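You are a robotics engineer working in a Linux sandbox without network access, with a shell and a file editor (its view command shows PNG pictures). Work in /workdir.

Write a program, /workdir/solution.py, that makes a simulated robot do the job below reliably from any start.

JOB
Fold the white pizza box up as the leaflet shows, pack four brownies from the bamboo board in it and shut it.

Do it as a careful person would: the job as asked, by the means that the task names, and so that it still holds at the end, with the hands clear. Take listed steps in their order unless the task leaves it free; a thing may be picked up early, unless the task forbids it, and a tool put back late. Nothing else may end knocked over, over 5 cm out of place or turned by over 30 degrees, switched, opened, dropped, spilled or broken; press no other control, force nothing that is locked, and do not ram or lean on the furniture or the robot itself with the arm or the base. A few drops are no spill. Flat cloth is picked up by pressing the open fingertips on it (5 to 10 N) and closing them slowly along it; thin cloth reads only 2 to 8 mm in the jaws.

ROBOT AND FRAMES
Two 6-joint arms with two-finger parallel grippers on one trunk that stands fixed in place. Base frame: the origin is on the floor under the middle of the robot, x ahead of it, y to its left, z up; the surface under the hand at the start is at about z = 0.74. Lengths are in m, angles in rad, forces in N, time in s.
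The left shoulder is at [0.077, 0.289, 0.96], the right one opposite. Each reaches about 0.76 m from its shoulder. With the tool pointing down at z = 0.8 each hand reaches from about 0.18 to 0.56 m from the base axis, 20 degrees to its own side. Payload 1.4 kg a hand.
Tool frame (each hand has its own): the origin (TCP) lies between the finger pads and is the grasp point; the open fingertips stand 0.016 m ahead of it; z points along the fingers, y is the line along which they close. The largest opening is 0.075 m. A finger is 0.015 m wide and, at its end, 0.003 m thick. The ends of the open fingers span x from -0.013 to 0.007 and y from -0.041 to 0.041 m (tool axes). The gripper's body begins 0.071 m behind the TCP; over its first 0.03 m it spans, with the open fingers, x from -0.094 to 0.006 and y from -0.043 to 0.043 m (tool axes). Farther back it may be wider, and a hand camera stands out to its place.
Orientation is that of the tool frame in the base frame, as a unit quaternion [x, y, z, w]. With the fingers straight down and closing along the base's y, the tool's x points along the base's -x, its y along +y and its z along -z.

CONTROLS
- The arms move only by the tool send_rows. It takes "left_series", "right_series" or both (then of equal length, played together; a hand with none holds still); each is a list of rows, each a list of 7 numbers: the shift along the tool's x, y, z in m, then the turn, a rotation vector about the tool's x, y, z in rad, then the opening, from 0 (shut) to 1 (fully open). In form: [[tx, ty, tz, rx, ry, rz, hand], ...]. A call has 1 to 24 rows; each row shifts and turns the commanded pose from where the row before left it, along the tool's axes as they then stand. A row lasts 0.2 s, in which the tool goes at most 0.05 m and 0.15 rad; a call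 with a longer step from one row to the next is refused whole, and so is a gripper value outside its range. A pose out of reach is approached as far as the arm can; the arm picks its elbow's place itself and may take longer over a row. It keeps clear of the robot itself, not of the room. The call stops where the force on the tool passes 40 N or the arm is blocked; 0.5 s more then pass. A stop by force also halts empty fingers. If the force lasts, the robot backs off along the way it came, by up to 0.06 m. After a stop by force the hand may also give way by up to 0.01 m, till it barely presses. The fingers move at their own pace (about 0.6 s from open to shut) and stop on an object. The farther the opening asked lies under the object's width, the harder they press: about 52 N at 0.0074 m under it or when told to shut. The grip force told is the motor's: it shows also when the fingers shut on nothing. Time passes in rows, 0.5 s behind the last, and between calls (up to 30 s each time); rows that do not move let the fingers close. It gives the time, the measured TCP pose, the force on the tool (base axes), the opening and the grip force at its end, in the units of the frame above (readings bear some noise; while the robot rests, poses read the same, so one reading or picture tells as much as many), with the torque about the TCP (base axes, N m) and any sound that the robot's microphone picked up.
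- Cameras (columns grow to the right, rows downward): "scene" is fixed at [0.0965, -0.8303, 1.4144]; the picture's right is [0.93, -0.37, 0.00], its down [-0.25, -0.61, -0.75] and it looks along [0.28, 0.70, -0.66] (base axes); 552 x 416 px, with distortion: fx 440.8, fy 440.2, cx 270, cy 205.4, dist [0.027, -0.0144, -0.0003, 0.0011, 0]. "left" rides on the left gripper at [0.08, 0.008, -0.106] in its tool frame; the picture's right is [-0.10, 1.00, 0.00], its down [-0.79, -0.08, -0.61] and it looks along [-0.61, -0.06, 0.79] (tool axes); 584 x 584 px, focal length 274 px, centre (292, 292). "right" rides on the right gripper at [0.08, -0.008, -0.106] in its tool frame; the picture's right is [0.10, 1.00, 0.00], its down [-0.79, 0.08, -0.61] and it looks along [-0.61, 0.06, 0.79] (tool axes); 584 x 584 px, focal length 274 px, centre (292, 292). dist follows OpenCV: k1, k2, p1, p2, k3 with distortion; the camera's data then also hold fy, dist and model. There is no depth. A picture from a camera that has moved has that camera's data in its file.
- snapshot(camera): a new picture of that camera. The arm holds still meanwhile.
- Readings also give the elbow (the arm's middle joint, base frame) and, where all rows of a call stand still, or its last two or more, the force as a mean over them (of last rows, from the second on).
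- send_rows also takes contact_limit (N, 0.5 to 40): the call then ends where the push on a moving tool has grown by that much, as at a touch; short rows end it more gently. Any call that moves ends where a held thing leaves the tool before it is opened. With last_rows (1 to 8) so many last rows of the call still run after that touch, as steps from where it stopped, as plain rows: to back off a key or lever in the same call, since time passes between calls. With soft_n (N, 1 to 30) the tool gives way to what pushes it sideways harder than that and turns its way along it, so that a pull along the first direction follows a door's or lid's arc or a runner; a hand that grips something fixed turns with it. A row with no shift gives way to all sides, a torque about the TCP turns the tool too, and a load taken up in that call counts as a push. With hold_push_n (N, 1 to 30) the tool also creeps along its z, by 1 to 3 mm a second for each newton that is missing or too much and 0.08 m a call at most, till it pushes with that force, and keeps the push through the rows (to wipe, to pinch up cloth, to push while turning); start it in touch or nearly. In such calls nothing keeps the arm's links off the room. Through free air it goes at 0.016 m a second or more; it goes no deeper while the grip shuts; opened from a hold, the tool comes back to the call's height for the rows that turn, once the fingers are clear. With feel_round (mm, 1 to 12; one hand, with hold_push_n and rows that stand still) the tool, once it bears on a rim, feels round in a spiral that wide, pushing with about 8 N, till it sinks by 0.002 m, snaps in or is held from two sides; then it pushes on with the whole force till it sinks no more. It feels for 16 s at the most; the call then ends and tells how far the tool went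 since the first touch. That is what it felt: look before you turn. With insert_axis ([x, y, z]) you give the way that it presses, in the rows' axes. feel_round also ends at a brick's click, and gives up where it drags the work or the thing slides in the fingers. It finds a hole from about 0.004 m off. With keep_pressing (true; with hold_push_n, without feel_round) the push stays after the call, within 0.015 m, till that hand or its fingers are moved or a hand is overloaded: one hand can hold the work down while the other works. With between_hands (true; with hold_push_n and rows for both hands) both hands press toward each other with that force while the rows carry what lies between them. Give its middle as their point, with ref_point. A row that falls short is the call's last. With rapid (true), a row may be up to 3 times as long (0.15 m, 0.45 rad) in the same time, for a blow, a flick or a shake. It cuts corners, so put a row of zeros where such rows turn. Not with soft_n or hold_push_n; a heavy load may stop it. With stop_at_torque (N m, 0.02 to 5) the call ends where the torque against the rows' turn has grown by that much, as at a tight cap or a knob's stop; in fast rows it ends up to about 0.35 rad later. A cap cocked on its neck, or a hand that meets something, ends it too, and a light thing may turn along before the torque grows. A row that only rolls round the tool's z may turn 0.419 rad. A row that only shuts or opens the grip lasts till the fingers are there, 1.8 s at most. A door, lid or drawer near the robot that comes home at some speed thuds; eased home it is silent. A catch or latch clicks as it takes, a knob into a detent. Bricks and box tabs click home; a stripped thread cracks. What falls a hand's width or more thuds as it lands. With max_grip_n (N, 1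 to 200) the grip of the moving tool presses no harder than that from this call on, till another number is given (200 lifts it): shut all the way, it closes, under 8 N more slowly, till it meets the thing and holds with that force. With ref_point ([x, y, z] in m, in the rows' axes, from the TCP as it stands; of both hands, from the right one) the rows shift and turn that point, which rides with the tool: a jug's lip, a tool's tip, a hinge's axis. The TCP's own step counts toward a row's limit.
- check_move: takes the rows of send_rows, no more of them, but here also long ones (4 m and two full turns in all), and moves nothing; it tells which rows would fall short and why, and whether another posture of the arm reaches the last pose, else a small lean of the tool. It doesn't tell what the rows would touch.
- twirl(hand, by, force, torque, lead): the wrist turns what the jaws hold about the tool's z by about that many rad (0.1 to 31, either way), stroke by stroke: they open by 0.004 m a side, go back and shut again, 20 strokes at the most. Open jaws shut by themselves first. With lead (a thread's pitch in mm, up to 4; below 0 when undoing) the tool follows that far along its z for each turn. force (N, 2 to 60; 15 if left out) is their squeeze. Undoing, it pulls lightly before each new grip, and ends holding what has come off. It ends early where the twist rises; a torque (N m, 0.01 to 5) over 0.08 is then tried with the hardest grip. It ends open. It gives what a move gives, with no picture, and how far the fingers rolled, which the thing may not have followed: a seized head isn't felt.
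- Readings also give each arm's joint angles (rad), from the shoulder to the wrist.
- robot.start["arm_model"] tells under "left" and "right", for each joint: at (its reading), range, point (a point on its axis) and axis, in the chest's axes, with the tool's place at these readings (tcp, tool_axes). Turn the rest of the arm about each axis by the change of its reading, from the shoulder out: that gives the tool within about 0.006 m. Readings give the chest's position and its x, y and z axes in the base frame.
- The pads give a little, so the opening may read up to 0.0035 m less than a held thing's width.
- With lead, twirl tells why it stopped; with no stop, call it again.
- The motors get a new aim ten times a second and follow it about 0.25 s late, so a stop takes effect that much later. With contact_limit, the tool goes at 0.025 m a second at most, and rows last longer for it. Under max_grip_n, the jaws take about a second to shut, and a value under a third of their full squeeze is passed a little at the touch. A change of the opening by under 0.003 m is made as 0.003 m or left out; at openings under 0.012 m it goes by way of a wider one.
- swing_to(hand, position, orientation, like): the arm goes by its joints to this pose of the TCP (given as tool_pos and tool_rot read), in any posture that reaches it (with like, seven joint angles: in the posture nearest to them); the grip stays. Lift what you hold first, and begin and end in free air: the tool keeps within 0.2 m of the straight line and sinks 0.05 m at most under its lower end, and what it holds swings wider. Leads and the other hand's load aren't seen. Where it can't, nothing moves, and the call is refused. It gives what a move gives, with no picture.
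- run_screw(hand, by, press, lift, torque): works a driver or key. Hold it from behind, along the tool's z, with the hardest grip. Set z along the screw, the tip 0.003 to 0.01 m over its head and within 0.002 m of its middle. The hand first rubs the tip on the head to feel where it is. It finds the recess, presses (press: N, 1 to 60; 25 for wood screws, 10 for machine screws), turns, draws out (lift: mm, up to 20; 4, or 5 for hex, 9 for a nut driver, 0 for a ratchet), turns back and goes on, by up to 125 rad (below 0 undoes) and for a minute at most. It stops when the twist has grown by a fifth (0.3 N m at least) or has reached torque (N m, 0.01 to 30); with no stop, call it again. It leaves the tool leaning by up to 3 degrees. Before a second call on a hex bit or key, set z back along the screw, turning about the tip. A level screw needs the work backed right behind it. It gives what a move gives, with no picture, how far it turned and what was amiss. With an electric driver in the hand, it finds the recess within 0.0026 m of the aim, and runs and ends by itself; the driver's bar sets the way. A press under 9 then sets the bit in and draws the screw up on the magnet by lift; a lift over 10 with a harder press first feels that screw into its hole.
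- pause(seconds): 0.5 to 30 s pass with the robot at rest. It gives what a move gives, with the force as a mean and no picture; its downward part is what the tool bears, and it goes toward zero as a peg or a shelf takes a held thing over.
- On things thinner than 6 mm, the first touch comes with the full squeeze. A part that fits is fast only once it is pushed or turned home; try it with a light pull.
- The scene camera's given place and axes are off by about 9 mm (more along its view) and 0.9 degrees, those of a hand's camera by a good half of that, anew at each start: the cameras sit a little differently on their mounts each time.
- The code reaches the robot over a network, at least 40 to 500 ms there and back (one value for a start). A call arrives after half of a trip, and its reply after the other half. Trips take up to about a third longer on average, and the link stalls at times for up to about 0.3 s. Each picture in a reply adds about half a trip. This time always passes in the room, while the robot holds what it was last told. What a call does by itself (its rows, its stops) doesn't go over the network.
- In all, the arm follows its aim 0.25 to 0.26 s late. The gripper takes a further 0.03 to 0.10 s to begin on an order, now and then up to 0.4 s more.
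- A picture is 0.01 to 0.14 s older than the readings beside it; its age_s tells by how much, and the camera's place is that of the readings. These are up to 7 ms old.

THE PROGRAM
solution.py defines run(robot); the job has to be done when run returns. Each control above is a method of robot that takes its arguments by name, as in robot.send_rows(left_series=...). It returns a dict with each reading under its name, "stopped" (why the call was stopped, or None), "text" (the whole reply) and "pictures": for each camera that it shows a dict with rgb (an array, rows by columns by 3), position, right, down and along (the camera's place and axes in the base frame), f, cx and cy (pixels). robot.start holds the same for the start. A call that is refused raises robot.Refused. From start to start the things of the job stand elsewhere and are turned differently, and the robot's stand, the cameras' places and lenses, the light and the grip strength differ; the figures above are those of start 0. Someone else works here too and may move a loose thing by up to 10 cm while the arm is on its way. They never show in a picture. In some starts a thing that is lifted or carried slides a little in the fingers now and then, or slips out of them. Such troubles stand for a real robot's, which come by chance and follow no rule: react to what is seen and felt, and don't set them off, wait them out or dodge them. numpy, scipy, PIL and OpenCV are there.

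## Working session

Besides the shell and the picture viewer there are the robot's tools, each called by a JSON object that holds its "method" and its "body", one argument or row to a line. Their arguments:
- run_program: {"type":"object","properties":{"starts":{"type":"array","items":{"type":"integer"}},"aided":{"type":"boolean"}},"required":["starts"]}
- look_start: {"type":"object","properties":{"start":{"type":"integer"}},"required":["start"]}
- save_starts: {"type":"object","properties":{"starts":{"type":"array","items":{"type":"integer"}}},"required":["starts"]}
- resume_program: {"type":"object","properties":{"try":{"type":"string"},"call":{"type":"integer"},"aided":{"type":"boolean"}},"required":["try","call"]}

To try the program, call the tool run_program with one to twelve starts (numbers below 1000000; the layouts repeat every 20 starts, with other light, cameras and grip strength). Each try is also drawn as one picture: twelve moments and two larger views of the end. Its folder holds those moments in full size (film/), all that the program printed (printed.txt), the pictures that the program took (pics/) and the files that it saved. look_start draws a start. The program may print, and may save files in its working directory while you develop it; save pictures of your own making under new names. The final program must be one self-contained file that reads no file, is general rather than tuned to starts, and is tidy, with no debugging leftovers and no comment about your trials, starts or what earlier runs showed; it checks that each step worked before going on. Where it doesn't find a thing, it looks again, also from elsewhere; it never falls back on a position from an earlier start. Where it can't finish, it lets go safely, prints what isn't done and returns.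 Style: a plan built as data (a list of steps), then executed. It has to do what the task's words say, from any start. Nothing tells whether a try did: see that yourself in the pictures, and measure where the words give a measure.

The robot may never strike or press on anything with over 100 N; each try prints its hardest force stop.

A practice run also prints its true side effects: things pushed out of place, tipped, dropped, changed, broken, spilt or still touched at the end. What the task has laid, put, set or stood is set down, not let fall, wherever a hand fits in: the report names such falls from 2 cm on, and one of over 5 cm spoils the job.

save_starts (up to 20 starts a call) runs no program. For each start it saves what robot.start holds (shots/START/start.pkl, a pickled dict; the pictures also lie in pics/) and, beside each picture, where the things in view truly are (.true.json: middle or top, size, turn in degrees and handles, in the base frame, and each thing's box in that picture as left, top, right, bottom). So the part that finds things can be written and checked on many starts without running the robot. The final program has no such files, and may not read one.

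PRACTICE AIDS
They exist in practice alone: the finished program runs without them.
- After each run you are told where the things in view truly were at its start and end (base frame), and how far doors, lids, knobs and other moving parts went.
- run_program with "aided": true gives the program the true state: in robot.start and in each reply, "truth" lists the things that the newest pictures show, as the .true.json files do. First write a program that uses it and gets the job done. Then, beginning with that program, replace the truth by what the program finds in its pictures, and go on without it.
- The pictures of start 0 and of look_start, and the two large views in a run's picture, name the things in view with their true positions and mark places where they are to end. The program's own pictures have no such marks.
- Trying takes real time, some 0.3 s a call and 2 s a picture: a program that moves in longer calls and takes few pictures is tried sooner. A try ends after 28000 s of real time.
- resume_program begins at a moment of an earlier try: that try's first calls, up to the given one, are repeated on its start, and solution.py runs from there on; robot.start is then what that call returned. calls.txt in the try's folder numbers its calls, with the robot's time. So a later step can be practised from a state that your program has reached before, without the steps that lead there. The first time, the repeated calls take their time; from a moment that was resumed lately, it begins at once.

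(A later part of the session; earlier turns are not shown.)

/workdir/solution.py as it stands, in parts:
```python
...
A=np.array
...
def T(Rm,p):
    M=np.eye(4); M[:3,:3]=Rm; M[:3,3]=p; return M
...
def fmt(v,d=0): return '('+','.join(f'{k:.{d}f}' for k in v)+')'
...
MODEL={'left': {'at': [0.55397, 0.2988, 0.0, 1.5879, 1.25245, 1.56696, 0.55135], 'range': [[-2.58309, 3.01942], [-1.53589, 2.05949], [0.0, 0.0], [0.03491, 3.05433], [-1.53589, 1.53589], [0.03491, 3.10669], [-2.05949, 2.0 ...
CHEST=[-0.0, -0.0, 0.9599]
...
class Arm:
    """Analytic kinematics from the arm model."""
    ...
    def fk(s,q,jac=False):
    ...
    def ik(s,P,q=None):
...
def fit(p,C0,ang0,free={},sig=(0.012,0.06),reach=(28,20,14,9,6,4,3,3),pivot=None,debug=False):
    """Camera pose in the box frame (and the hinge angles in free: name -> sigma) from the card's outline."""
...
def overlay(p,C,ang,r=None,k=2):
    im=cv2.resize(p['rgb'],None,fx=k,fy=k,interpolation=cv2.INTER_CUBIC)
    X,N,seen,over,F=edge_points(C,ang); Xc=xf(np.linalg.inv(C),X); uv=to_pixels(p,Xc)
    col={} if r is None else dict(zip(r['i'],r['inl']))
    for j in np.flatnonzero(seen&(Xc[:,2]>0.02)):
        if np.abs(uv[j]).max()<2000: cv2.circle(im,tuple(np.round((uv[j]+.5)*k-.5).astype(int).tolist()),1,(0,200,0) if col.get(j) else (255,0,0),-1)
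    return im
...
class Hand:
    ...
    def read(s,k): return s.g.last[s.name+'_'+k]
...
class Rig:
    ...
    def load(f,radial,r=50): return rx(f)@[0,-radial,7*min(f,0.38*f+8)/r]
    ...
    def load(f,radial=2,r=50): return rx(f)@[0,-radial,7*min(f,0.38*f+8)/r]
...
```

```bash
cd /workdir; cat w/s3.py w/s4.py w/s5.py w/s6.py w/s9.py
```

```text
def press_in(h,at,t,w,d,F=19):
    h.go(at(t,w,d,4)); h.go(at(t,w,d,0),step=3); h.go(at(t,w,d,0,10),step=4)
    dz=np.clip((h.force()[2]-13)*0.3,-2,3); h.go(at(t,w,d,dz,F),step=4); return dz
def curl(g):
    h=g.R; at=flap_pose(h,'hook'); d=46; g.snap('scene')
    h.travel(at(-1,75,d,85),opening=75,max_grip_n=200); h.go(at(-1,75,d,60)); h.look(); dz=press_in(h,at,-1,75,d)
    for P in (((4,68),(10,63),(17,59),(25,55)),((33,52),(40,48),(42,40)),((42,32),(42,24),(42,18)),((42,13),(42,9),(42,9))):
        h.go([at(t,w,d,dz,19) for t,w in P],[w for t,w in P],turn=3,max_grip_n=30,tag='curl')
    P=((42,25),(40,45),(25,60),(10,70),(0,75)); h.go([at(t,w,d,dz,12) for t,w in P],[w for t,w in P],turn=4,max_grip_n=200,tag='open')
    h.go(at(0,75,d,4),step=4); h.go(at(0,75,d,80),tag='up'); g.snap('scene')
def front_up(g,top=90,u=-15):
    h=g.L; Rm=att(0,-90,30); side=np.sign(Rm[1,1]); g.snap('scene'); upw=-Rm[:,2]
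    def at(p,dv=0,dz=0,push=None): return h.at(Rm,p+[0,dv,dz],pad(side,75),push)
    def load(f,radial,r=50): return rx(f)@[0,-radial,7*min(f,0.38*f+8)/r]
    def lip(f): return on_panel(g,'inner',(u,146.5),front=f)-2.5*upw
    def under(f,b=13): return on_panel(g,'front',(u,139.7),front=f)-b*upw if f<60 else on_panel(g,'front',(u,139.7-b),front=f)
    h.travel(at(lip(0),10,70),opening=75,max_grip_n=200); h.go(at(lip(0),10,25)); h.look(); h.go(at(lip(0),8,3)); h.go([at(lip(0),8,-1.5),at(lip(0),-1,-1.5),at(lip(0),-1,-1,load(0,4))],step=3,tag='touch')
    h.go([at(lip(f),push=load(f,4)) for f in range(4,21,4)],step=5,tag='lift')
    h.go([at(lip(f),push=load(f,4)) for f in range(25,51,5)],step=5,tag='lift')
    if g.ang['front']<30: raise Stop()
    h.go([at(lip(f),d) for f,d in ((40,4),(30,10),(20,15))],tag='off')
    f0=g.ang['front']; b=min(13,under(f0,0)[2]-3)
    h.go([at(under(f0,b),15),at(under(f0,b),0)],step=8,tag='under')
    h.go([at(under(f,b),push=load(f,1.5)) for f in np.linspace(f0,55,7)],step=5,tag='lift')
    for f in (65,75,85,95,105): h.go(at(under(f,b),push=load(f,1.5,40)),step=5,tag='lift')
    g.snap('scene','f')
    h.go([at(under(f,b)) for f in (90,75,60,50)]+[at(under(50,b),15),at(under(50,b),15,50)],tag='off')
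def hold_near(g,v=25):
    h=g.L; Rm=att(-90,-90,20); side=np.sign(Rm[0,1]); g.snap('scene')
    def at(w,dz=0,d=5,F=0): return h.at(Rm,[d-86.5,v,2.8+dz],pad(side,w),[0,0,-F])
    h.travel(at(50,75),opening=50,max_grip_n=200); h.go(at(50,45)); h.look(); h.go(at(50,3),step=15,tag='at')
    h.go([at(w,2,d) for w,d in ((42,5),(34,4),(26,4),(18,3),(10,2),(3,1.4))],[42,34,26,18,10,0],max_grip_n=20,tag='pinch'); h.grip(0,20,tag='pinch')
    h.go(at(3,0,1.4,8),tag='press')
def drop_near(g,v=25):
    h=g.L; Rm=att(-90,-90,20); side=np.sign(Rm[0,1])
    def at(w,dz=0,d=5,F=0): return h.at(Rm,[d-86.5,v,2.8+dz],pad(side,w),[0,0,-F])
    h.go([at(3,3,1.4),at(24,4,12)],[0,24],max_grip_n=200,tag='let go'); h.go(at(24,85,12),step=20,tag='up')
def press_ears(g,lean=42,s=20,F=28):
    h=g.R; Rm=att(-90,90,lean); w=60; side=np.sign(Rm[0,1]); ear='far back ear'
    pt=A([-0.5-0.65*s,side*(w/2+3+0.36*s),16-s])
    def at(a,dz=0,f=0): p=on_panel(g,ear,(127.5,-135.2),-1.4,far=a); return h.at(Rm,[p[0],-90,p[2]+dz],pt,[0,0,-f])
    a0=g.ang['far']
    h.travel(at(a0,40),opening=w,max_grip_n=200); h.look('e0'); h.go([at(a0,10),at(a0,0)],step=8,tag='at')
    h.go(at(a0,0,5),step=4,tag='touch')
    for A_ in ((56,60,65),(70,75,80),(85,90,90)): h.go([at(a,0,5+(a-52)*0.15) for a in A_],step=5,tag='in')
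    P=h.at(Rm,[0,-90,42],pt*[1,0,1],[0,0,-F]); h.go(P,step=5,tag='press'); g.snap('right','e1'); g.snap('scene','e2')
def roll_over(g,u=-30):
    h=g.L; R0=att(0,0,22); side=np.sign(R0[1,1]); g.snap('scene')
    def corner(f):
        p=on_panel(g,'front',(u,139.7),front=f); q=on_panel(g,'rim',(u,146.5),front=f); return p if p[1]>q[1] else q
    def up(f,gap=0,dz=0,push=None): return h.at(R0,corner(f)+[0,gap,dz],pad(side,75,16-11),push)
    def load(f,radial=2,r=50): return rx(f)@[0,-radial,7*min(f,0.38*f+8)/r]
    def at(z,t,w,Fv=7,Fz=1.5,v=93): return h.at(rx(-t)@R0,[u,v,z],pad(side,w),[0,-Fv,-Fz]),w
    def path(*P,**kw): h.go([p[0] for p in P],[p[1] for p in P],**{'step':5,'turn':4,**kw})
    f0=g.ang['front']
    h.travel(up(f0,6,80),opening=75,max_grip_n=200); h.look()
    h.go([up(f0,6),up(f0,0)],step=12,tag='behind')
    h.go([up(f,push=load(f)) for f in np.linspace(f0,70,6)],step=5,tag='lift')
    h.go([up(f,push=load(f)) for f in (75,80,85,90,90)],step=5,tag='lift'); g.snap('scene','f')
    path(at(40,10,75),at(40,25,75),at(40,40,75),tag='tilt')
    path(at(40,40,62),at(40,40,52),at(40,40,52),tag='over',max_grip_n=30); g.snap('scene','r0')
    path(at(40,30,49),at(40,20,46,6,2),tag='roll')
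    path(at(40,10,44,5,3),at(39,0,42,4,4),tag='roll'); g.snap('scene','r1')
    path(at(30,0,37,3,5),at(22,0,29,3,5),tag='roll')
    path(at(16,0,20,2,5),at(14,0,15,2,5),tag='roll'); g.snap('scene','r2')
    path(at(13,0,9,1,3),at(13,0,9,1,3),tag='roll',max_grip_n=12); h.grip(0,12,tag='click'); g.snap('scene','r3')
def seat(g,u=66):
    h=g.R; X=h.true(); now=h.where(); h.go([h.at(X[:3,:3],now),h.at(X[:3,:3],now+[0,0,8])],step=5,tag='off'); h.shift([0,-10,45]); g.snap('scene')
    Rm=att(-70,145,15)
    def at(z,F=0): return h.at(Rm,[u,86.5,z],TIP,[0,0,-F])
    h.travel(h.at(Rm,[95,-40,80]),h.at(Rm,[85,40,75]),at(72),opening=0,max_grip_n=10); h.look('s0'); h.go([at(58),at(53)],step=5,tag='at')
    for F in (6,12,18,24,30): h.go(at(52-F/12,F),step=3,tag='press')
    g.snap('right','s1'); say(g.news())
    h.go([at(52),at(58)],step=4,tag='off'); h.go(at(80)); h.travel(h.at(Rm,[85,40,80]),h.at(Rm,[95,-40,90]))
    g.L.go([g.L.cmd]*2,22,max_grip_n=200,tag='ease'); g.snap('left'); say(g.news())
def sync(g,n): hand(g,n).sync()
def front_pose(g,deg=0,dz=0,F=0,dv=0,u=-30):
    E=A([0,92.9,0]); Q=rx(-deg); return g.L.at(Q@att(0,0,22),E+Q@(A([u,88.1,15+dz])-E)+[0,dv,0],TIP,[0,0,-F])
def hold_front(g):
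    h=g.L; g.snap('scene'); h.travel(front_pose(g,0,70),opening=34,max_grip_n=200); h.look(); h.go(front_pose(g),step=15); h.grip(0,15,tag='pinch')
def drag(g,to):
    h=g.L; g.B=T(rz(to[2]),[to[0],to[1],0.74]); h.go(front_pose(g),step=8,turn=2,tag='drag'); g.snap('scene'); h.show()
def drop_front(g):
    h=g.L; h.go([h.cmd]*2,30,max_grip_n=200); h.shift([0,0,75],tag='up')
def mix(a,b,n): return list(np.linspace(a,b,n+1)[1:])
def lift_lid(g):
    L,R=g.L,g.R; g.snap('scene'); Rm=att(-105,75,45)
    def at(b,l,out=1): p=on_panel(g,'lid',(0,-288),out,back=b,lid=l); p[2]=max(p[2],35); return R.at(Rm,p,A([7,0,16]))
    R.travel(R.at(att(-80,70,15),[0,-365,120]),opening=0,max_grip_n=10)
    L.go([front_pose(g,d) for d in (5,10,15)],turn=3,tag='tilt')
    R.go([R.at(att(-100,70,35),[0,-345,40]),R.at(Rm,[0,-310,35]),R.at(Rm,[0,-283,35])],step=15,tag='under')
    L.go([front_pose(g,d) for d in (10,5,0)]+[front_pose(g,0,0,4)],turn=3,tag='level'); g.peek('scene','right')
    R.go([at(*p) for p in mix((5,5),(45,13),5)],step=15,tag='lift'); g.peek('scene','right','left')
    R.go([at(*p) for p in mix((45,13),(82,16),5)],step=15,tag='lift'); g.peek('scene','right','left')
    R.go([at(*p) for p in mix((82,16),(40,6),5)]+[at(36,4,25)],step=20,tag='off'); g.peek('scene','right','left')
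NOSE=A([3,0,16])
def hold_rim(g):
    L=g.L; Lm=att(0,-90,50); g.snap('scene')
    L.travel(L.at(Lm,[0,115,100]),opening=0,max_grip_n=10); L.look(); L.go([L.at(Lm,[0,87,62]),L.at(Lm,[0,87,54])],step=8,tag='at')
    L.go(L.at(Lm,[0,87,53],push=[0,0,-20]),step=4,tag='press'); g.peek('left')
def shut(g):
    R=g.R; g.snap('scene'); b0,l0=g.ang['back'],g.ang['lid']
    def at(b,l,s,t,w,out=1.5):
        F=max(0,min(l-l0,13+0.38*(l-13)))*7/s; az=np.interp(t,[42,55],[90,70])
        return R.at(att(az-90,az,t),on_panel(g,'lid',(0,-140-s),out,back=b,lid=l),pad(1,w+3),F*normal(g,'lid',back=b,lid=l))
    R.travel(at(b0,l0,140,55,0,25),opening=0); R.go(at(b0,l0,140,55,0),step=10,tag='behind')
    def leg(*P,**kw): R.go([at(*p) for p in P],[p[4] for p in P],step=10,turn=4,max_grip_n=200,**kw); g.peek('scene','left')
    way=[(b0,l0,140,55,0),(90,15,110,55,0),(90,22,75,55,30),(90,32,55,52,64),(90,48,52,46,64),(90,62,50,41,64)]
    for a,b in zip(way,way[1:]): leg(*mix(a,b,4),tag='push')
    g.snap('scene','c0'); g.snap('left','c1'); g.snap('right','c2')
def fixd(g): g.R.d=A([-1.5,-2,-0.4])/1000
def tuck(g,r=22):
    L,R=g.L,g.R; Lm=att(0,-90,50); l0,f0=g.ang['lid'],g.ang['flap']; Rm=att(0,90,41)
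    def spot(l,f,out=2): return on_panel(g,'flap',(0,-313.4-r),out,back=90,lid=l,flap=f)
    def leg(l,f):
        F=max(0,f-f0)*2.2/r*normal(g,'flap',back=90,lid=l,flap=f)
        return {L:(Lm,spot(l,f),TIP,F,0),R:(Rm,[0,-93.5,32],pad(-1,64),[0,-F[1],-2],64)}
    L.go([L.at(Lm,[0,87,53]),L.at(Lm,[0,92,60])],step=5); L.go([L.at(Lm,[0,135,80]),L.at(Lm,[0,125,135])],step=15,tag='round'); g.peek('scene','left')
    l0=g.ang['lid']
    if l0>72: raise Stop()
    L.go([L.at(Lm,spot(l0,f0,15)),L.at(Lm,spot(l0,f0))],step=8,tag='on')
    bias=g.servo([leg(*p) for p in mix((l0,f0),(68,80),3)],tag='tuck'); g.peek('scene','left')
    g.servo([leg(*p) for p in mix((68,80),(72,106),4)],tag='tuck',bias=bias); g.peek('scene','left')
    g.servo([leg(*p) for p in mix((72,106),(81,103),4)],tag='tuck',bias=bias); g.peek('scene','left'); g.snap('left','t0'); say(bias.values())
    g.send({L:L.rows([L.at(Lm,spot(81,90)+[0,0,2]),L.at(Lm,spot(81,90,20)+[0,0,10])],0,4),R:R.rows([R.at(Rm,[0,-93.5,32],pad(-1,64))],64,4)},'off'); g.peek('scene','left')
def press_lid(g):
    L,R=g.L,g.R; Lm=att(0,-90,30)
    L.go([L.at(Lm,[0,105,105]),L.at(Lm,[0,65,100])],step=15); L.go([L.at(Lm,[0,68,75]),L.at(Lm,[0,70,62],push=[0,0,-3]),L.at(Lm,[0,70,52],push=[0,0,-6])],step=4,tag='down'); g.peek('scene')
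    L.go(L.at(Lm,[0,70,51],push=[0,0,-15]),step=4,tag='press'); g.peek('scene')
    L.go([L.at(Lm,[0,70,52]),L.at(Lm,[0,80,120])],step=10,tag='off'); R.shift([0,-10,5]); R.back(100); g.peek('scene'); g.note(g.r.pause(seconds=20)); g.peek('scene','left','right')
CARRY=att(-90,-90,35)
def pack(g,slot):
    h=g.L; h.travel(T(CARRY,[0.38,0.11,0.90]),opening=68,max_grip_n=200); g.snap('left')
    b=min([t for t in g.brownies if t['centre'][1]>-0.04],key=lambda t:t['centre'][1]); yaw=(b['yaw']+45)%90-45
    W=np.linalg.inv(g.B)@T(rz(yaw),b['centre']); Rw=W[:3,:3]@CARRY; c=W[:3,3]*1000; tip=A([0,-3,-5.])
    h.travel(h.at(Rw,c+tip+[0,0,45])); g.snap('left'); h.go([h.at(Rw,c+tip+[0,0,12]),h.at(Rw,c+tip)],step=12,tag='at'); h.grip(0,3,tag='grip')
    h.go(h.at(Rw,c+tip+[0,0,15]),step=8); h.go([h.at(Rw,c+tip+[0,0,48]),h.at(CARRY,[slot[0],110,68])],step=20,tag='carry'); h.look()
    h.go([h.at(CARRY,[slot[0],slot[1]-3,66]),h.at(CARRY,[slot[0],slot[1]-3,20])],step=15); g.snap('left'); h.go(h.at(CARRY,[slot[0],slot[1]-3,7]),step=5,tag='down')
    h.go([h.cmd]*2,h.width+9,tag='open',max_grip_n=200); h.go(h.at(CARRY,[slot[0],slot[1]+15,85]),step=15); g.snap('left')
    say([(fmt(xf(np.linalg.inv(g.B),A(t['centre']))*1000),t['yaw'],t['tilt']) for t in g.brownies if t['centre'][1]<-0.04])
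def repinch(g): g.L.go(front_pose(g,0,70),30,step=15)
def let_rim(g): L=g.L; L.go([L.at(att(0,-90,50),[0,87,53]),L.at(att(0,-90,50),[0,92,62])],step=5); L.shift([0,20,50])
def check(g,n): g.snap(hand(g,n).name); say(g.news())
def lift_r(g): lift(g.R,70)
PACK=[(pack,(33,-33)),(pack,(-33,-33)),(pack,(33,33)),(pack,(-33,33))]
FLAPS.update({'far wing':(0,81.2,41.2,-235,-90,('far wing',)),'near wing':(180,81.2,41.2,235,-90,('near wing',))})
def up(g,n,mm=80,w=None): hand(g,n).shift([0,0,mm],opening=w)
def fold_flat(g,name,top=160,d=48,r=26):
    h=g.R; at=flap_pose(h,name); g.snap('scene'); a0=g.ang[name]
    def tw(a):
        x,z=d+r*cos(a)+1.4*sin(a),r*sin(a)-1.4*cos(a)-1.4; return np.degrees(np.arctan2(z,x)),np.hypot(x,z)
    h.travel(at(0,75,d,70),opening=75,max_grip_n=200); h.go(at(0,75,d,45)); h.look(); dz=press_in(h,at,-1,75,d)
    P=[(6,74),(12,72)]+[tw(a) for a in np.arange(70,top+1,10)]
    for i in range(0,len(P),3): h.go([at(t,w,d,dz,19) for t,w in P[i:i+3]],[w for t,w in P[i:i+3]],turn=3,max_grip_n=30,tag='fold')
    P=P[-2::-2]+[(0,75)]; h.go([at(t,w,d,dz,12) for t,w in P],[w for t,w in P],turn=4,max_grip_n=200,tag='open')
    h.go(at(0,75,d,4),step=4); h.go(at(0,75,d,80),tag='up'); g.snap('scene'); say(g.news())
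```

```bash
cd /workdir; ls runs | tail -8; ls runs/054_start1; for s in 1 3 8; do echo "--- $s"; head -40 runs/054_start$s/log.txt | cut -c1-170; done
```

```text
049_start0
050_start0
051_start0
052_start0
053_start0
054_start1
054_start3
054_start8
calls.txt
data.pkl
end.pkl
film
film.png
log.txt
pics
printed.txt
shots.pkl
solution.py
states.pkl
--- 1
== slide (0.38, -0.2, 0) @2
[10] land R(-1,-20,2) e(2,1,5) F(3,-1,13) w75 g0 | box=(383,-185,1)8t0
[11] slide R(9,-10,3) e(10,12,6) F(3,5,18) w75 g0 | 
[12] slide R(5,-16,3) e(15,15,7) F(4,6,18) w74 g0 | box=(382,-190,1)8t0
[13] slide R(3,-19,4) e(19,16,7) F(4,7,18) w74 g0 | box=(380,-193,1)8t0
[16] slid R(-9,-31,78) e(-1,0,-1) F(0,-1,-1) w75 g0 | box=(380,-193,2)8t0
== raise_side near @16
[27] squeeze dz1.6 t-1.9 R(-80,-12,-0) e(18,-4,5) F(1,2,20) w58 g10 | box=(377,-193,1)8t0
[28] roll R(-79,-11,-0) e(4,-7,4) F(-1,-1,3) w56 g1 | N=12 box=(379,-193,2)8t0
[29] roll R(-59,-2,-13) e(-5,-1,4) F(-1,-0,0) w4 g0 | N=0 box=(379,-189,2)8t0
[31] up R(-75,-10,48) e(-0,0,-0) F(2,2,0) w65 g0 | box=(381,-190,2)7t0
[41] squeeze dz1.6 t-1.9 R(-78,-10,0) e(20,-3,5) F(-1,1,22) w58 g11 | box=(380,-190,1)8t0
[42] roll R(-78,-11,0) e(5,-6,4) F(-1,1,12) w57 g7 | N=15
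[43] roll R(-68,-7,-10) e(-12,-6,8) F(-3,-1,4) w20 g0 | N=3 box=(378,-187,1)8t0
[45] up R(-76,-10,48) e(-1,-0,1) F(2,1,0) w66 g0 | box=(381,-187,2)7t0
[55] squeeze dz1.9 t-1.9 R(-79,-11,-0) e(18,-3,5) F(1,1,18) w58 g11 | box=(380,-187,1)7t0
[56] roll R(-78,-11,0) e(4,-6,3) F(-2,-1,13) w58 g7 | N=17
[57] roll R(-68,-7,-9) e(-13,-6,8) F(-3,-1,4) w24 g0 | N=6 box=(382,-184,1)7t0
[59] up R(-76,-10,48) e(-1,0,-0) F(3,1,-1) w65 g0 | box=(384,-184,2)7t0
[67] squeeze dz-0.3 t-1.0 R(-77,-12,-0) e(19,-4,6) F(-0,2,25) w58 g7 | N=5 box=(383,-184,1)7t0
[68] roll R(-78,-12,-1) e(4,-7,5) F(-1,3,23) w55 g12 | N=18 box=(384,-184,1)7t0
[69] roll R(-72,-11,-8) e(-17,-8,12) F(-3,-1,6) w30 g0 | N=10 box=(385,-183,1)7t0
[71] up R(-76,-10,48) e(-1,0,0) F(2,1,-2) w65 g0 | box=(386,-183,2)6t0
[79] squeeze dz0.4 t-1.0 R(-78,-13,-0) e(19,-5,6) F(-0,2,23) w55 g15 | N=11 box=(385,-183,1)6t0
[80] roll R(-78,-13,0) e(4,-7,5) F(0,1,18) w54 g9 | N=27
[81] roll R(-70,-9,-9) e(-14,-7,10) F(-1,-1,4) w20 g0 | N=12 box=(388,-181,1)6t0
[83] up R(-75,-9,47) e(-1,1,-1) F(2,1,-0) w65 g0 | box=(390,-180,2)6t0
[91] squeeze dz-0.5 t-1.0 R(-77,-12,0) e(19,-4,7) F(-1,2,24) w57 g7 | box=(389,-180,1)6t0
[92] roll R(-78,-12,-0) e(4,-6,6) F(1,2,22) w55 g10 | N=28 box=(390,-180,1)6t0
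[93] roll R(-71,-8,-10) e(-15,-6,11) F(4,1,6) w20 g0 | N=13 box=(395,-179,2)5t0
[95] up R(-75,-10,48) e(-0,0,0) F(2,2,-0) w65 g0 | box=(400,-179,2)4t0
[103] squeeze dz0.4 t-1.0 R(-76,-12,0) e(20,-3,7) F(-1,2,21) w56 g12 | box=(399,-179,1)4t0
[104] roll R(-78,-12,0) e(4,-6,6) F(-1,1,16) w52 g7 | N=29
[105] roll R(-80,-12,-4) e(-23,-9,17) F(-3,-1,9) w44 g8 | N=40 box=(403,-179,1)4t0
[107] up R(-75,-10,48) e(-0,-0,0) F(3,1,-1) w65 g0 | N=15 box=(407,-178,2)3t0
== raise_side far @108
[118] squeeze dz-0.1 t-2.6 R(71,-10,-1) e(2,-5,18) F(1,2,24) w60 g9 | box=(407,-178,1)3t0
[119] roll R(70,-11,-1) e(17,-3,20) F(1,2,28) w59 g13 | F=17
   ! stopped in row 12 (right hand): the force on the tool passed its limit at 43 N (the readings are from after the stop); the commanded pose is now the measured one
[120] roll R(73,-11,2) e(37,1,39) F(-2,0,9) w37 g0 | F=10 box=(413,-178,1)3t0
--- 3
== slide (0.38, -0.2, 0) @2
[10] land R(0,-19,2) e(1,0,4) F(3,-1,14) w75 g0 | box=(383,-200,1)8t0
[11] slide R(1,-19,1) e(1,1,4) F(1,-2,9) w75 g0 | 
[14] slid R(-8,-18,77) e(-3,-0,0) F(1,0,-1) w75 g0 | box=(383,-200,2)8t0
== raise_side near @14
  look right 69 205 (-2.6,-0.0,1.4) (-0.3,-0.7,-1.2) sd (0.8,4.0,2.9)
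[27] squeeze dz-1.1 t-0.5 R(-76,-8,-2) e(18,-5,6) F(2,1,17) w47 g11 | box=(381,-200,1)8t0
[28] roll R(-77,-8,-3) e(3,-8,6) F(-1,0,11) w46 g9 | N=13
[29] roll R(-63,-3,-15) e(-9,-5,8) F(2,-0,3) w0 g42 | N=0 box=(377,-198,1)8t0
[31] up R(-75,-10,47) e(-1,-1,-1) F(3,1,0) w65 g0 | box=(381,-198,2)8t0
  look right 67 206 (-3.4,-0.0,3.1) (0.5,-0.2,-0.9) sd (0.9,4.0,2.9)
[43] squeeze dz-0.4 t-0.5 R(-75,-9,-2) e(18,-6,5) F(1,1,18) w48 g14 | box=(379,-198,1)8t0
[44] roll R(-77,-9,-2) e(3,-9,5) F(-1,-1,8) w46 g7 | N=12
[45] roll R(-62,-1,-15) e(-8,-4,7) F(-1,-1,2) w0 g43 | N=0 box=(377,-196,1)8t0
[47] up R(-74,-8,47) e(1,2,-1) F(2,1,-1) w65 g0 | box=(384,-197,2)7t0
  look right 75 210 (-2.5,-0.7,1.7) (-0.0,-0.5,-0.9) sd (0.8,2.5,2.8)
[59] squeeze dz1.2 t-0.5 R(-78,-6,-2) e(15,-3,4) F(1,0,9) w43 g7 | N=1 box=(381,-197,1)7t0
[60] roll R(-78,-4,-4) e(2,-4,2) F(1,1,6) w27 g0 | N=0 box=(378,-196,1)7t0
[61] roll R(-62,3,-15) e(-7,-1,6) F(-2,-0,4) w0 g0 | box=(380,-195,1)6t0
[63] up R(-73,-8,46) e(1,2,-2) F(1,1,-0) w65 g0 | box=(387,-197,1)5t0
  look right 65 192 (0.2,-0.1,0.7) (-0.3,-1.0,-0.3) sd (0.9,4.0,2.8)
[75] squeeze dz1.7 t-0.5 R(-78,-7,-2) e(16,-4,4) F(1,-0,11) w46 g8 | box=(384,-196,1)5t0
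[76] roll R(-75,-5,-4) e(4,-5,2) F(2,-0,9) w24 g1 | box=(379,-195,1)5t0
[77] roll R(-66,2,-15) e(-11,-1,6) F(-4,-0,4) w0 g0 | box=(379,-193,1)4t0
[79] up R(-74,-8,46) e(1,2,-2) F(2,1,-1) w64 g0 | box=(388,-197,2)4t0
  look right 75 190 (-1.2,-0.1,1.2) (-0.3,-0.9,-0.9) sd (0.8,4.0,2.8)
[92] squeeze dz1.6 t0.2 R(-77,-7,-2) e(16,-3,4) F(2,-0,12) w45 g9 | N=1 box=(386,-197,1)4t0
[93] roll R(-79,-7,-3) e(0,-7,3) F(-1,-0,6) w41 g0 | N=0 box=(385,-196,2)4t0
[94] roll R(-64,0,-15) e(-9,-3,6) F(-2,-0,5) w0 g37 | box=(386,-193,1)3t0
[96] up R(-74,-9,46) e(0,0,-2) F(2,1,-2) w65 g0 | box=(389,-195,2)3t0
  look right 68 194 (-1.6,-0.1,2.0) (0.3,-0.6,-0.6) sd (0.9,3.9,2.9)
[109] squeeze dz1.3 t0.2 R(-74,-7,-2) e(18,-3,3) F(1,1,17) w50 g9 | box=(388,-194,1)3t0
[110] roll R(-73,-6,-3) e(6,-5,3) F(0,-0,7) w36 g0 | box=(385,-194,1)3t0
[111] roll R(-64,2,-15) e(-9,-1,6) F(-3,-1,4) w0 g0 | box=(384,-191,1)3t0
[113] up R(-75,-5,47) e(-1,5,-0) F(2,0,-0) w65 g0 | box=(394,-196,1)2t0
  look right 62 201 (1.5,-0.2,0.9) (-0.1,-1.1,0.3) sd (0.8,4.0,2.7)
[125] squeeze dz1.2 t-0.5 R(-77,-5,-2) e(16,-0,4) F(2,-1,11) w49 g7 | box=(390,-195,1)2t0
[126] roll R(-74,-4,-4) e(5,-3,3) F(3,1,9) w30 g0 | box=(388,-194,1)3t0
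[127] roll R(-64,3,-15) e(-9,0,6) F(-2,-0,3) w0 g0 | box=(388,-192,1)2t0
[129] up R(-74,-9,47) e(1,1,-0) F(1,-0,-1) w65 g0 | box=(396,-195,2)1t0
--- 8
== slide (0.38, -0.2, 0) @2
[10] land R(-0,-21,1) e(2,1,5) F(3,-2,12) w75 g0 | box=(376,-173,1)4t0
[11] slide R(0,-9,2) e(2,13,7) F(3,4,14) w74 g0 | box=(376,-182,1)4t0
[12] slide R(-0,-21,3) e(2,12,7) F(-0,4,11) w74 g0 | box=(375,-194,1)3t0
[15] slid R(-2,-32,77) e(-2,0,-2) F(0,1,-1) w75 g0 | box=(375,-195,2)3t0
== raise_side near @15
[27] squeeze dz0.8 t-1.2 R(-78,-12,-0) e(17,-3,5) F(1,1,17) w56 g8 | box=(374,-194,1)3t0
[28] roll R(-77,-11,-2) e(5,-5,3) F(1,-1,10) w42 g0 | box=(373,-194,1)3t0
[29] roll R(-60,-2,-15) e(-6,-2,2) F(-3,-0,2) w0 g42 | box=(371,-192,1)3t0
[31] up R(-77,-10,47) e(-3,-0,-1) F(3,1,-1) w65 g0 | box=(371,-193,2)3t0
[41] squeeze dz0.8 t-1.9 R(-78,-12,-0) e(18,-3,5) F(-1,2,21) w56 g9 | box=(370,-193,1)4t0
[42] roll R(-77,-11,-1) e(5,-5,3) F(2,-0,8) w43 g0 | box=(369,-192,1)4t0
[43] roll R(-59,-2,-15) e(-5,-1,3) F(-2,-0,0) w0 g42 | box=(367,-190,1)4t0
[45] up R(-76,-10,46) e(-1,-0,-2) F(1,1,-1) w65 g0 | box=(369,-191,1)3t0
[55] squeeze dz1.0 t-1.9 R(-78,-11,-0) e(18,-2,5) F(-0,1,21) w56 g10 | box=(367,-191,1)4t0
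[56] roll R(-78,-12,-1) e(4,-6,3) F(-0,2,16) w56 g7 | N=15
[57] roll R(-63,-5,-12) e(-9,-4,6) F(-2,-1,4) w13 g0 | N=0 box=(367,-188,1)3t0
[59] up R(-74,-10,48) e(0,0,0) F(2,1,-1) w65 g0 | box=(369,-189,1)3t0
[70] squeeze dz3.0 t-1.2 R(-77,-9,0) e(19,0,3) F(1,1,17) w59 g14 | box=(368,-189,1)3t0
[71] roll R(-76,-8,-0) e(5,-2,1) F(3,-1,4) w45 g0 | box=(365,-188,1)4t0
[72] roll R(-57,-1,-14) e(-3,-1,1) F(-2,-1,2) w0 g0 | box=(362,-188,1)4t0
[74] up R(-76,-10,46) e(-1,0,-2) F(1,0,-1) w65 g0 | box=(365,-189,1)4t0
[85] squeeze dz2.2 t-1.2 R(-77,-11,0) e(18,-1,3) F(1,1,17) w58 g9 | box=(364,-189,1)4t0
[86] roll R(-75,-8,-1) e(6,-3,1) F(3,-1,1) w35 g0 | box=(359,-188,1)4t0
[87] roll R(-57,-0,-14) e(-3,-1,2) F(-2,0,0) w0 g5 | box=(356,-187,1)4t0
[89] up R(-75,-10,47) e(-0,1,-0) F(2,1,-0) w65 g0 | box=(357,-188,2)4t0
   ! right hand out of reach, approached as far as the arm can: row 2 (row 2: the arm would meet the robot's body; short by 0.003 m and 0.017 rad)
[96] None R(-80,-11,1) e(17,-0,6) F(3,2,20) w64 g0 | 
STOPPED Stop()
[97] end 
```

View /workdir/start0/pics/000_scene.png

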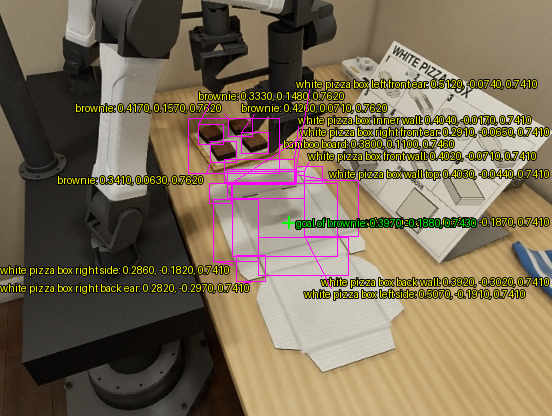

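```bash
cd /workdir; cat > tmp/load.py <<'E'
import sys,os; os.chdir('/workdir')
for f in ('base','model','kin','vis'): exec(open(f'/workdir/w/{f}.py').read())
def shots(run):
    S=pickle.load(open(f'/workdir/runs/{run}/shots.pkl','rb'))
    for s in S: s['pic']['rgb']=cv2.imdecode(s['png'],1)
    return S
def pose_of(last,h): return T(Rot.from_quat(last[h+'_tool_rot']).as_matrix(),last[h+'_tool_pos'])
E
cat > tmp/a1.py <<'E'
exec(open('/workdir/tmp/load.py').read())
ims=[]
for run in ('054_start1','054_start3','054_start8'):
    S=shots(run); s=S[1]; P=pose_of(s['last'],s['cam']); X=np.linalg.inv(s['B'])@T(s['Re']@P[:3,:3],P[:3,3]+s['d'])
    print(run,len(S),s['step'],s['d']*1000,np.degrees(Rot.from_matrix(s['Re']).as_rotvec()),s['M'][:3,3])
    r=fit(s['pic'],X@s['M'],s['ang'],sig=(0.004,0.03),reach=(20,14,9,6,4,3,3),pivot=X[:3,3]); print(r['n'],r['of'],r['x'])
    ims.append(overlay(s['pic'],r['C'],s['ang'],r,1))
Image.fromarray(np.hstack(ims)).save('tmp/a.png')
for run in ('054_start1','054_start3','054_start8'):
    D=pickle.load(open(f'runs/{run}/data.pkl','rb')); arm=Arm(MODEL['right'],CHEST); X=[];Y=[]
    for n,cmd,P,q,F,Tq in D:
        qc,_=arm.ik(cmd,q); qm,_=arm.ik(P,q); M,J,_=arm.fk(qm,True); X.append(qc-qm); Y.append(J.T@np.r_[F,Tq])
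    X=A(X);Y=A(Y); print(run,len(X))
    for j in range(6):
        c=np.linalg.lstsq(np.c_[X[:,j],np.ones(len(X))],Y[:,j],rcond=None)[0]; res=Y[:,j]-c[0]*X[:,j]-c[1]; print('  J',j,f'kp {c[0]:.1f} off {c[1]:.2f} sdY {Y[:,j].std():.2f} res {np.median(abs(res))*1.48:.3f}')
E
python3 tmp/a1.py; grep -l hold_push runs/*/solution.py | head -20
```

```text
054_start1 9 raise_side near [ 1.098 -4.116  0.082] [-1.593  2.128  1.358] [ 0.087 -0.009 -0.112]
221 226 [ 0.003 -0.003 -0.001 -0.024 -0.008 -0.   ]
054_start3 16 raise_side near [ 3.556 -1.252 -1.22 ] [ 1.748  0.184 -3.273] [ 0.07  -0.007 -0.1  ]
69 205 [-0.003 -0.     0.001 -0.006 -0.012 -0.021]
054_start8 7 raise_side near [ 1.445 -5.222 -0.087] [-2.049  1.608 -0.234] [ 0.079 -0.002 -0.107]
195 208 [ 0.002 -0.005  0.001 -0.023 -0.005 -0.001]
054_start1 99
  J 0 kp -62.1 off 0.05 sdY 0.45 res 0.317
  J 1 kp -274.5 off 0.16 sdY 2.93 res 1.616
  J 2 kp -193.6 off -1.34 sdY 1.96 res 1.382
  J 3 kp -14.5 off -0.00 sdY 0.52 res 0.266
  J 4 kp -9.9 off 0.03 sdY 0.36 res 0.135
  J 5 kp -8.2 off -0.03 sdY 0.11 res 0.065
054_start3 185
  J 0 kp -11.4 off 0.09 sdY 0.53 res 0.344
  J 1 kp -144.7 off -1.97 sdY 3.22 res 2.046
  J 2 kp -118.3 off -0.80 sdY 1.91 res 1.850
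  J 3 kp -11.5 off 0.05 sdY 0.49 res 0.281
  J 4 kp -10.6 off -0.02 sdY 0.40 res 0.131
  J 5 kp -8.3 off -0.03 sdY 0.13 res 0.068
054_start8 79
  J 0 kp 2.3 off 0.02 sdY 0.35 res 0.186
  J 1 kp -214.9 off -0.75 sdY 2.01 res 1.522
  J 2 kp -151.2 off -1.20 sdY 1.66 res 1.168
  J 3 kp -14.5 off -0.01 sdY 0.36 res 0.229
  J 4 kp -9.7 off 0.03 sdY 0.34 res 0.100
  J 5 kp -8.8 off -0.03 sdY 0.09 res 0.061
runs/015_start0/solution.py
runs/016_start0/solution.py
runs/017_start0/solution.py
runs/018_start0/solution.py
runs/019_start0/solution.py
runs/020_start0/solution.py
```

View /workdir/tmp/a.png

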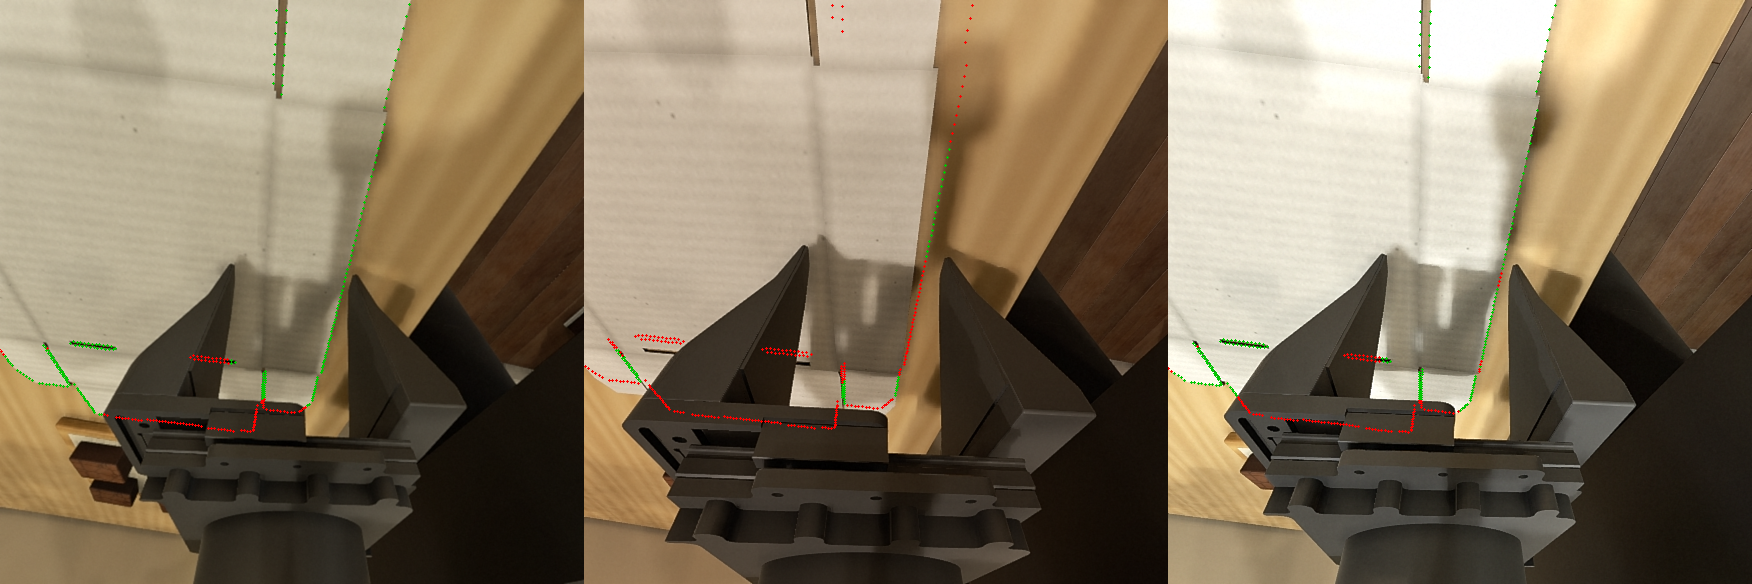

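```bash
cd /workdir; cat > tmp/a2.py <<'E'
exec(open('/workdir/tmp/load.py').read())
arm=Arm(MODEL['right'],CHEST)
D=pickle.load(open(f'runs/054_start1/data.pkl','rb'))
for i,(n,cmd,P,q,F,Tq) in enumerate(D[:34]):
    qc,_=arm.ik(cmd,q); qm,_=arm.ik(P,q); M,J,_=arm.fk(qm,True); tau=J.T@np.r_[F,Tq]
    print(i,'z%3.0f'%(P[2,3]*1000-740),'dq',fmt((qc-qm)*1000),'tau',fmt(-tau,2),'q-qm',fmt((q-qm)*1000),'F',fmt(F))
E
python3 tmp/a2.py; grep -h -B2 -A6 hold_push runs/020_start0/solution.py | head -50; cat runs/020_start0/log.txt | head -30 | cut -c1-200
```

```text
0 z 89 dq (-2,-1,2,-6,-1,-6) tau (0.21,0.00,-0.15,-0.16,-0.10,0.02) q-qm (1,-0,2,-2,1,0) F (-0,-1,0)
1 z 45 dq (-4,-3,8,-10,-1,-6) tau (-0.00,0.12,0.06,-0.05,-0.01,0.01) q-qm (1,-1,2,-2,1,2) F (0,0,0)
2 z 25 dq (-2,4,3,-4,-2,2) tau (-0.09,0.55,0.53,0.13,-0.02,0.03) q-qm (1,-0,-0,1,1,-0) F (1,0,1)
3 z 20 dq (-1,4,0,-4,-3,0) tau (0.06,-0.26,-0.50,-0.31,-0.06,0.01) q-qm (-0,0,-0,0,-1,-2) F (-1,-0,0)
4 z 18 dq (-0,9,5,-11,7,2) tau (0.37,3.16,1.54,-0.29,0.25,0.00) q-qm (1,-2,1,-2,-0,0) F (0,-1,10)
5 z 18 dq (1,12,6,-14,8,1) tau (0.34,4.79,3.23,0.25,0.10,0.00) q-qm (-0,-2,1,-3,-1,-1) F (3,-0,13)
6 z 19 dq (-8,19,4,29,36,-9) tau (-1.60,6.49,4.51,0.41,0.44,-0.13) q-qm (-0,-1,2,-1,-1,-1) F (3,5,18)
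7 z 20 dq (-6,19,6,48,56,-18) tau (-1.74,6.63,5.12,0.88,0.67,-0.16) q-qm (1,1,-3,2,1,2) F (4,6,18)
8 z 20 dq (-9,20,7,61,53,-23) tau (-1.87,6.72,5.24,0.94,0.74,-0.21) q-qm (-1,1,-1,0,-1,-1) F (4,7,18)
9 z 25 dq (-1,2,-8,7,6,-4) tau (-0.49,-0.51,-0.30,0.04,0.24,-0.01) q-qm (-1,0,-0,1,-1,-0) F (-0,1,-2)
10 z 94 dq (1,-0,-3,2,4,-1) tau (0.34,-0.29,-0.06,0.15,-0.17,0.03) q-qm (1,-0,0,-1,-0,-1) F (1,-1,-1)
11 z 93 dq (2,0,-1,2,6,-2) tau (-0.04,0.08,0.29,0.15,-0.03,0.05) q-qm (1,0,0,-0,2,2) F (1,0,0)
12 z 30 dq (-3,6,-1,-0,3,-5) tau (0.28,-0.00,-0.18,-0.13,-0.19,-0.02) q-qm (-0,1,-1,0,0,-1) F (0,-1,0)
13 z 23 dq (-4,1,3,-2,-3,-3) tau (0.30,0.30,0.19,-0.03,-0.28,0.03) q-qm (0,2,-2,1,0,1) F (1,-1,2)
14 z 19 dq (-4,4,-2,-1,-6,-6) tau (0.01,0.92,0.62,-0.09,-0.10,-0.02) q-qm (-1,2,1,-0,-1,-1) F (0,0,5)
15 z 17 dq (-5,7,11,6,-41,-2) tau (-0.07,3.82,3.35,0.27,-0.33,-0.04) q-qm (0,1,1,-2,-2,-2) F (2,2,18)
16 z 15 dq (-5,13,6,33,-73,1) tau (0.16,5.71,5.00,0.37,-0.75,0.02) q-qm (2,0,-0,-0,0,-1) F (4,2,28)
17 z 16 dq (-4,12,8,32,-73,1) tau (0.18,5.09,4.81,0.62,-0.74,0.02) q-qm (1,-0,-1,2,-2,-2) F (5,2,23)
18 z 16 dq (-3,10,10,30,-69,6) tau (-0.10,4.60,3.48,0.76,-0.93,0.09) q-qm (2,0,-0,-1,1,3) F (1,1,19)
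19 z 16 dq (-3,13,4,40,-71,4) tau (-0.41,4.65,3.77,0.78,-0.73,0.12) q-qm (-1,2,0,0,-1,1) F (1,2,20)
20 z 22 dq (-1,12,-0,-2,-48,-13) tau (0.31,0.44,-0.24,-0.44,-0.18,-0.12) q-qm (0,1,1,0,1,0) F (-1,-2,3)
21 z 17 dq (-2,9,-6,-18,-1,-13) tau (0.03,-0.12,-0.31,-0.23,-0.02,-0.04) q-qm (-0,0,-1,0,-0,-0) F (-1,-0,0)
22 z 26 dq (1,-4,4,-5,4,3) tau (-0.05,0.12,0.31,0.20,0.09,0.03) q-qm (-0,2,-1,1,0,2) F (1,1,-0)
23 z 65 dq (2,-2,3,-4,6,-3) tau (-0.25,0.38,1.00,0.54,0.16,0.11) q-qm (2,-1,1,-2,1,1) F (2,2,0)
24 z 31 dq (0,9,-5,0,6,2) tau (0.17,0.28,0.42,0.16,-0.20,0.09) q-qm (-0,-1,0,0,0,-0) F (1,-0,1)
25 z 22 dq (-5,2,-3,-3,-0,-3) tau (0.31,-0.06,-0.18,-0.10,-0.16,-0.03) q-qm (1,0,-0,0,1,3) F (0,-1,0)
26 z 18 dq (-4,3,-0,-8,-1,-6) tau (-0.25,1.32,0.60,-0.35,0.03,-0.09) q-qm (2,2,-3,1,0,-1) F (-1,1,8)
27 z 17 dq (-2,14,5,7,-34,1) tau (-0.19,3.87,3.49,0.24,-0.37,0.06) q-qm (1,2,-2,-0,1,0) F (3,3,18)
28 z 16 dq (-5,18,10,22,-67,5) tau (-0.00,5.46,5.05,0.53,-0.77,0.14) q-qm (-1,1,0,-1,-0,1) F (5,3,25)
29 z 16 dq (-6,14,10,24,-68,1) tau (-0.22,4.80,4.33,0.40,-0.42,0.09) q-qm (1,1,-1,-1,1,1) F (4,3,22)
30 z 16 dq (-6,18,1,36,-69,3) tau (-0.51,4.89,3.53,0.42,-0.62,0.02) q-qm (-1,1,-1,-1,-2,-1) F (-0,2,22)
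31 z 16 dq (-3,9,15,31,-71,4) tau (-0.32,5.05,3.46,0.54,-0.85,0.09) q-qm (-1,-1,1,-1,-1,0) F (-0,1,22)
32 z 22 dq (-4,16,-4,5,-50,-15) tau (-0.35,3.02,1.63,-0.16,-0.27,-0.15) q-qm (-0,-0,2,-2,0,-0) F (-1,1,12)
33 z 20 dq (-3,2,-4,-55,-16,-18) tau (0.01,0.39,-1.10,-1.29,-0.00,-0.27) q-qm (-0,0,1,-1,1,-0) F (-3,-1,4)
    def hold(s,h,Rm,p,F=18):
        s.go(h,[s.aim(h,Rm,A(p)+[-20,50,70]),s.aim(h,Rm,A(p)+[0,0,30]),s.aim(h,Rm,A(p)+[0,0,5])],opening=0)
        s.go(h,[s.cmd[h]]*4,hold_push_n=F,keep_pressing=True,tag='hold')
    def unhold(s,h,up=0.09):
        s.shift(h,[0,0,0.03]); s.shift(h,[-0.02,0.05,0.04]); P=s.pose(h); s.swing(h,P)
def run(robot):
    g=Rig2(robot); h='right'; L=48.5; sg=-1; key='right side'; v=-10
    Rt=lambda t: ry(-sg*t)@rz(90)@DOWN
    ys=-np.sign((Rt(0)@[0,1,0])[0])*sg
  look right 195 222 [1.9 3.  1.1] [-0.1 -1.6  2.4] sd [0.2 1.  1.9]
[5] snap scene  rs=65 ls=1 box[430, -213, 742] 172.0 0
[5] wait2 r (-105.7,-4.2,55.2) e(-0,-0,1) F(-0,-0,0) w54.9 g0 T(0.0,0.0,-0.0) | rs=65 ls=1 box[430, -213, 742] 172.0 0 
[11] wait0 r (-83.6,-7.6,8.2) e(0,-1,1) F(-2,-1,1) w2.3 g33 T(-0.0,-0.1,-0.0) | rs=101 ls=1 box[434, -215, 742] 172.0 1 
[19] wait0 r (-108.2,-7.5,8.2) e(-0,-0,-1) F(2,-0,0) w55.1 g0 T(-0.0,0.0,0.0) | rs=63 ls=1 box[438, -215, 741] 172.0 0 
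[19] wait1 r (-108.6,-7.5,8.2) e(-1,-1,-1) F(1,0,-0) w55.1 g0 T(-0.0,0.0,0.0) | rs=63 ls=1 box[437, -215, 742] 172.0 0 
[25] wait6 r (-83.4,-7.6,7.3) e(0,-1,0) F(-0,0,0) w2.3 g32 T(-0.1,-0.1,-0.0) | rs=102 ls=1 box[434, -217, 742] 172.0 0 
[33] wait0 r (-108.5,-7.7,7.7) e(-0,-1,-1) F(1,1,0) w55.4 g0 T(0.0,0.0,0.0) | rs=64 ls=1 box[437, -216, 742] 172.0 0 
[33] wait1 r (-108.5,-7.7,7.9) e(-0,-1,-1) F(1,0,-0) w55.4 g0 T(-0.0,0.1,-0.0) | rs=64 ls=1 
[55] wait0 r (-84.6,-6.9,8.1) e(-1,0,1) F(-1,-1,1) w2.3 g31 T(0.1,-0.1,-0.1) | rs=102 ls=1 box[432, -215, 742] 172.0 0 
[63] wait0 r (-108.3,-6.5,8.2) e(-0,1,-1) F(2,1,0) w55.4 g0 T(-0.0,0.0,-0.0) | rs=64 ls=1 box[438, -216, 741] 172.0 0 
[63] wait1 r (-108.6,-6.5,8.3) e(-1,1,-1) F(1,0,-0) w55.4 g0 T(-0.0,0.0,0.0) | rs=64 ls=1 box[437, -216, 742] 172.0 0 
[65] snap scene  rs=64 ls=1 box[437, -216, 742] 172.0 0
```

```bash
cd /workdir; ls dev tools; cat dev/errs.py | head -40; ls -la runs/*/shots.pkl | wc -l; tail -3 runs/054_start1/calls.txt | cut -c1-200; cat runs/054_start1/printed.txt | head; python3 - <<'E'
import pickle
s=pickle.load(open('shots/1/start.pkl','rb')); print(s.keys()); print({k:(v if k!='rgb' else v.shape) for k,v in s['pictures']['right'].items()}); print(s['text'][:1500])
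E
```

```text
dev:
base0.py
ctl0.py
e1.py
e10.py
e11.py
e12.py
e13.py
e14.py
e15.py
e16.py
e2.py
e3.py
e4.py
e5.py
e6.py
e7.py
e8.py
e9.py
errs.py
geo_fit.py
kin0.py
kp.py
model0.py
off.py
rect.py
s9_clamp.py
tail.py
vis0.py

tools:
balls.py
d
dry.py
full.py
z.py
exec(open('dev/geo_fit.py').read().split("if __name__")[0])
B=true_box(0); print(B[:3,3],np.degrees(np.arctan2(B[1,0],B[0,0])))
d=load('runs/006_start0/open.pkl'); L=d['last']
M0=calibrate_mount(d['pic'],T(Rot.from_quat(L['right_tool_rot']).as_matrix(),L['right_tool_pos']),L['right_width'])[0]
for f in [f'003_start0/g{k}' for k in range(7)]+['004_start0/'+k for k in ('a0','a1','b10','b90')]+['006_start0/shut']+[f'006_start0/t{k:02d}' for k in (0,1,2,4,5,6,7,8,9,10,11)]:
    d=load(f'runs/{f}.pkl'); p=d['pic']; L=d['last']
    Pw=T(Rot.from_quat(L['right_tool_rot']).as_matrix(),L['right_tool_pos']); P=np.linalg.inv(B)@Pw
    r=fit(p,P@M0,{},reach=(28,20,14,9,6,4,3,3),pivot=P[:3,3]); Pt=B@r['C']@np.linalg.inv(M0)
    q=A(L['right_joint angles'])[[0,1,3,4,5,6]]; Mq,J,_=ARM['right'].fk(q,True)
    e=np.r_[Pt[:3,3]-Pw[:3,3],Rot.from_matrix(Pt[:3,:3]@Pw[:3,:3].T).as_rotvec()]
    print(f[-3:],r['n'],r['of'],'q',np.round(q,2),'e',np.round(e[:3]*1000,1),'dq',np.round(np.degrees(np.linalg.solve(J,e)),1),'fk',np.round((Mq[:3,3]-Pw[:3,3])*1000,0))
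3
118 182.5 s send_rows
119 185.8 s send_rows
120 186.0 s snapshot
dict_keys(['stopped', 'text', 'time', 'left_tool_pos', 'left_tool_rot', 'left_ft_force', 'left_torque', 'left_width', 'left_grip_force', 'left_joint angles', 'left_elbow', 'right_tool_pos', 'right_tool_rot', 'right_ft_force', 'right_torque', 'right_width', 'right_grip_force', 'right_joint angles', 'right_elbow', 'chest position', 'chest axes', 'pictures', 'arm_model'])
{'position': array([ 0.2367, -0.1172,  1.0589]), 'right': array([-1.00e-01,  9.95e-01, -6.00e-04]), 'down': array([0.7834, 0.0792, 0.6164]), 'along': array([ 0.6133,  0.0613, -0.7874]), 'f': 273.7, 'cx': 292.0, 'cy': 292.0, 'age_s': 0.039, 'rgb': (584, 584, 3)}
time: 0.0
left_tool_pos: [0.3143, 0.1131, 0.973]
left_tool_rot: [0.001, 1.0, -0.003, 0.0]
left_ft_force: [-0.3, 0.0, 0.0]
left_torque: [0.0, 0.0, -0.01]
left_width: 0.0749
left_grip_force: 0.0
left_joint angles: [0.559, 0.305, 0.0, 1.499, 1.333, 1.566, 0.557]
left_elbow: [0.1439, 0.2469, 1.212]
right_tool_pos: [0.3164, -0.1095, 0.9528]
right_tool_rot: [-0.002, 1.0, 0.0, 0.003]
right_ft_force: [-0.6, 0.3, 0.2]
right_torque: [-0.02, -0.01, -0.03]
right_width: 0.0749
right_grip_force: 0.1
right_joint angles: [0.567, 0.319, 0.0, 1.56, 1.258, 1.573, 0.564]
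right_elbow: [0.147, -0.2449, 1.211]
chest position: [-0.0, 0.0, 0.9599]
chest axes: [[1.0, 0.0004, 0.0], [-0.0004, 1.0, 0.0], [0.0, 0.0, 1.0]]
```

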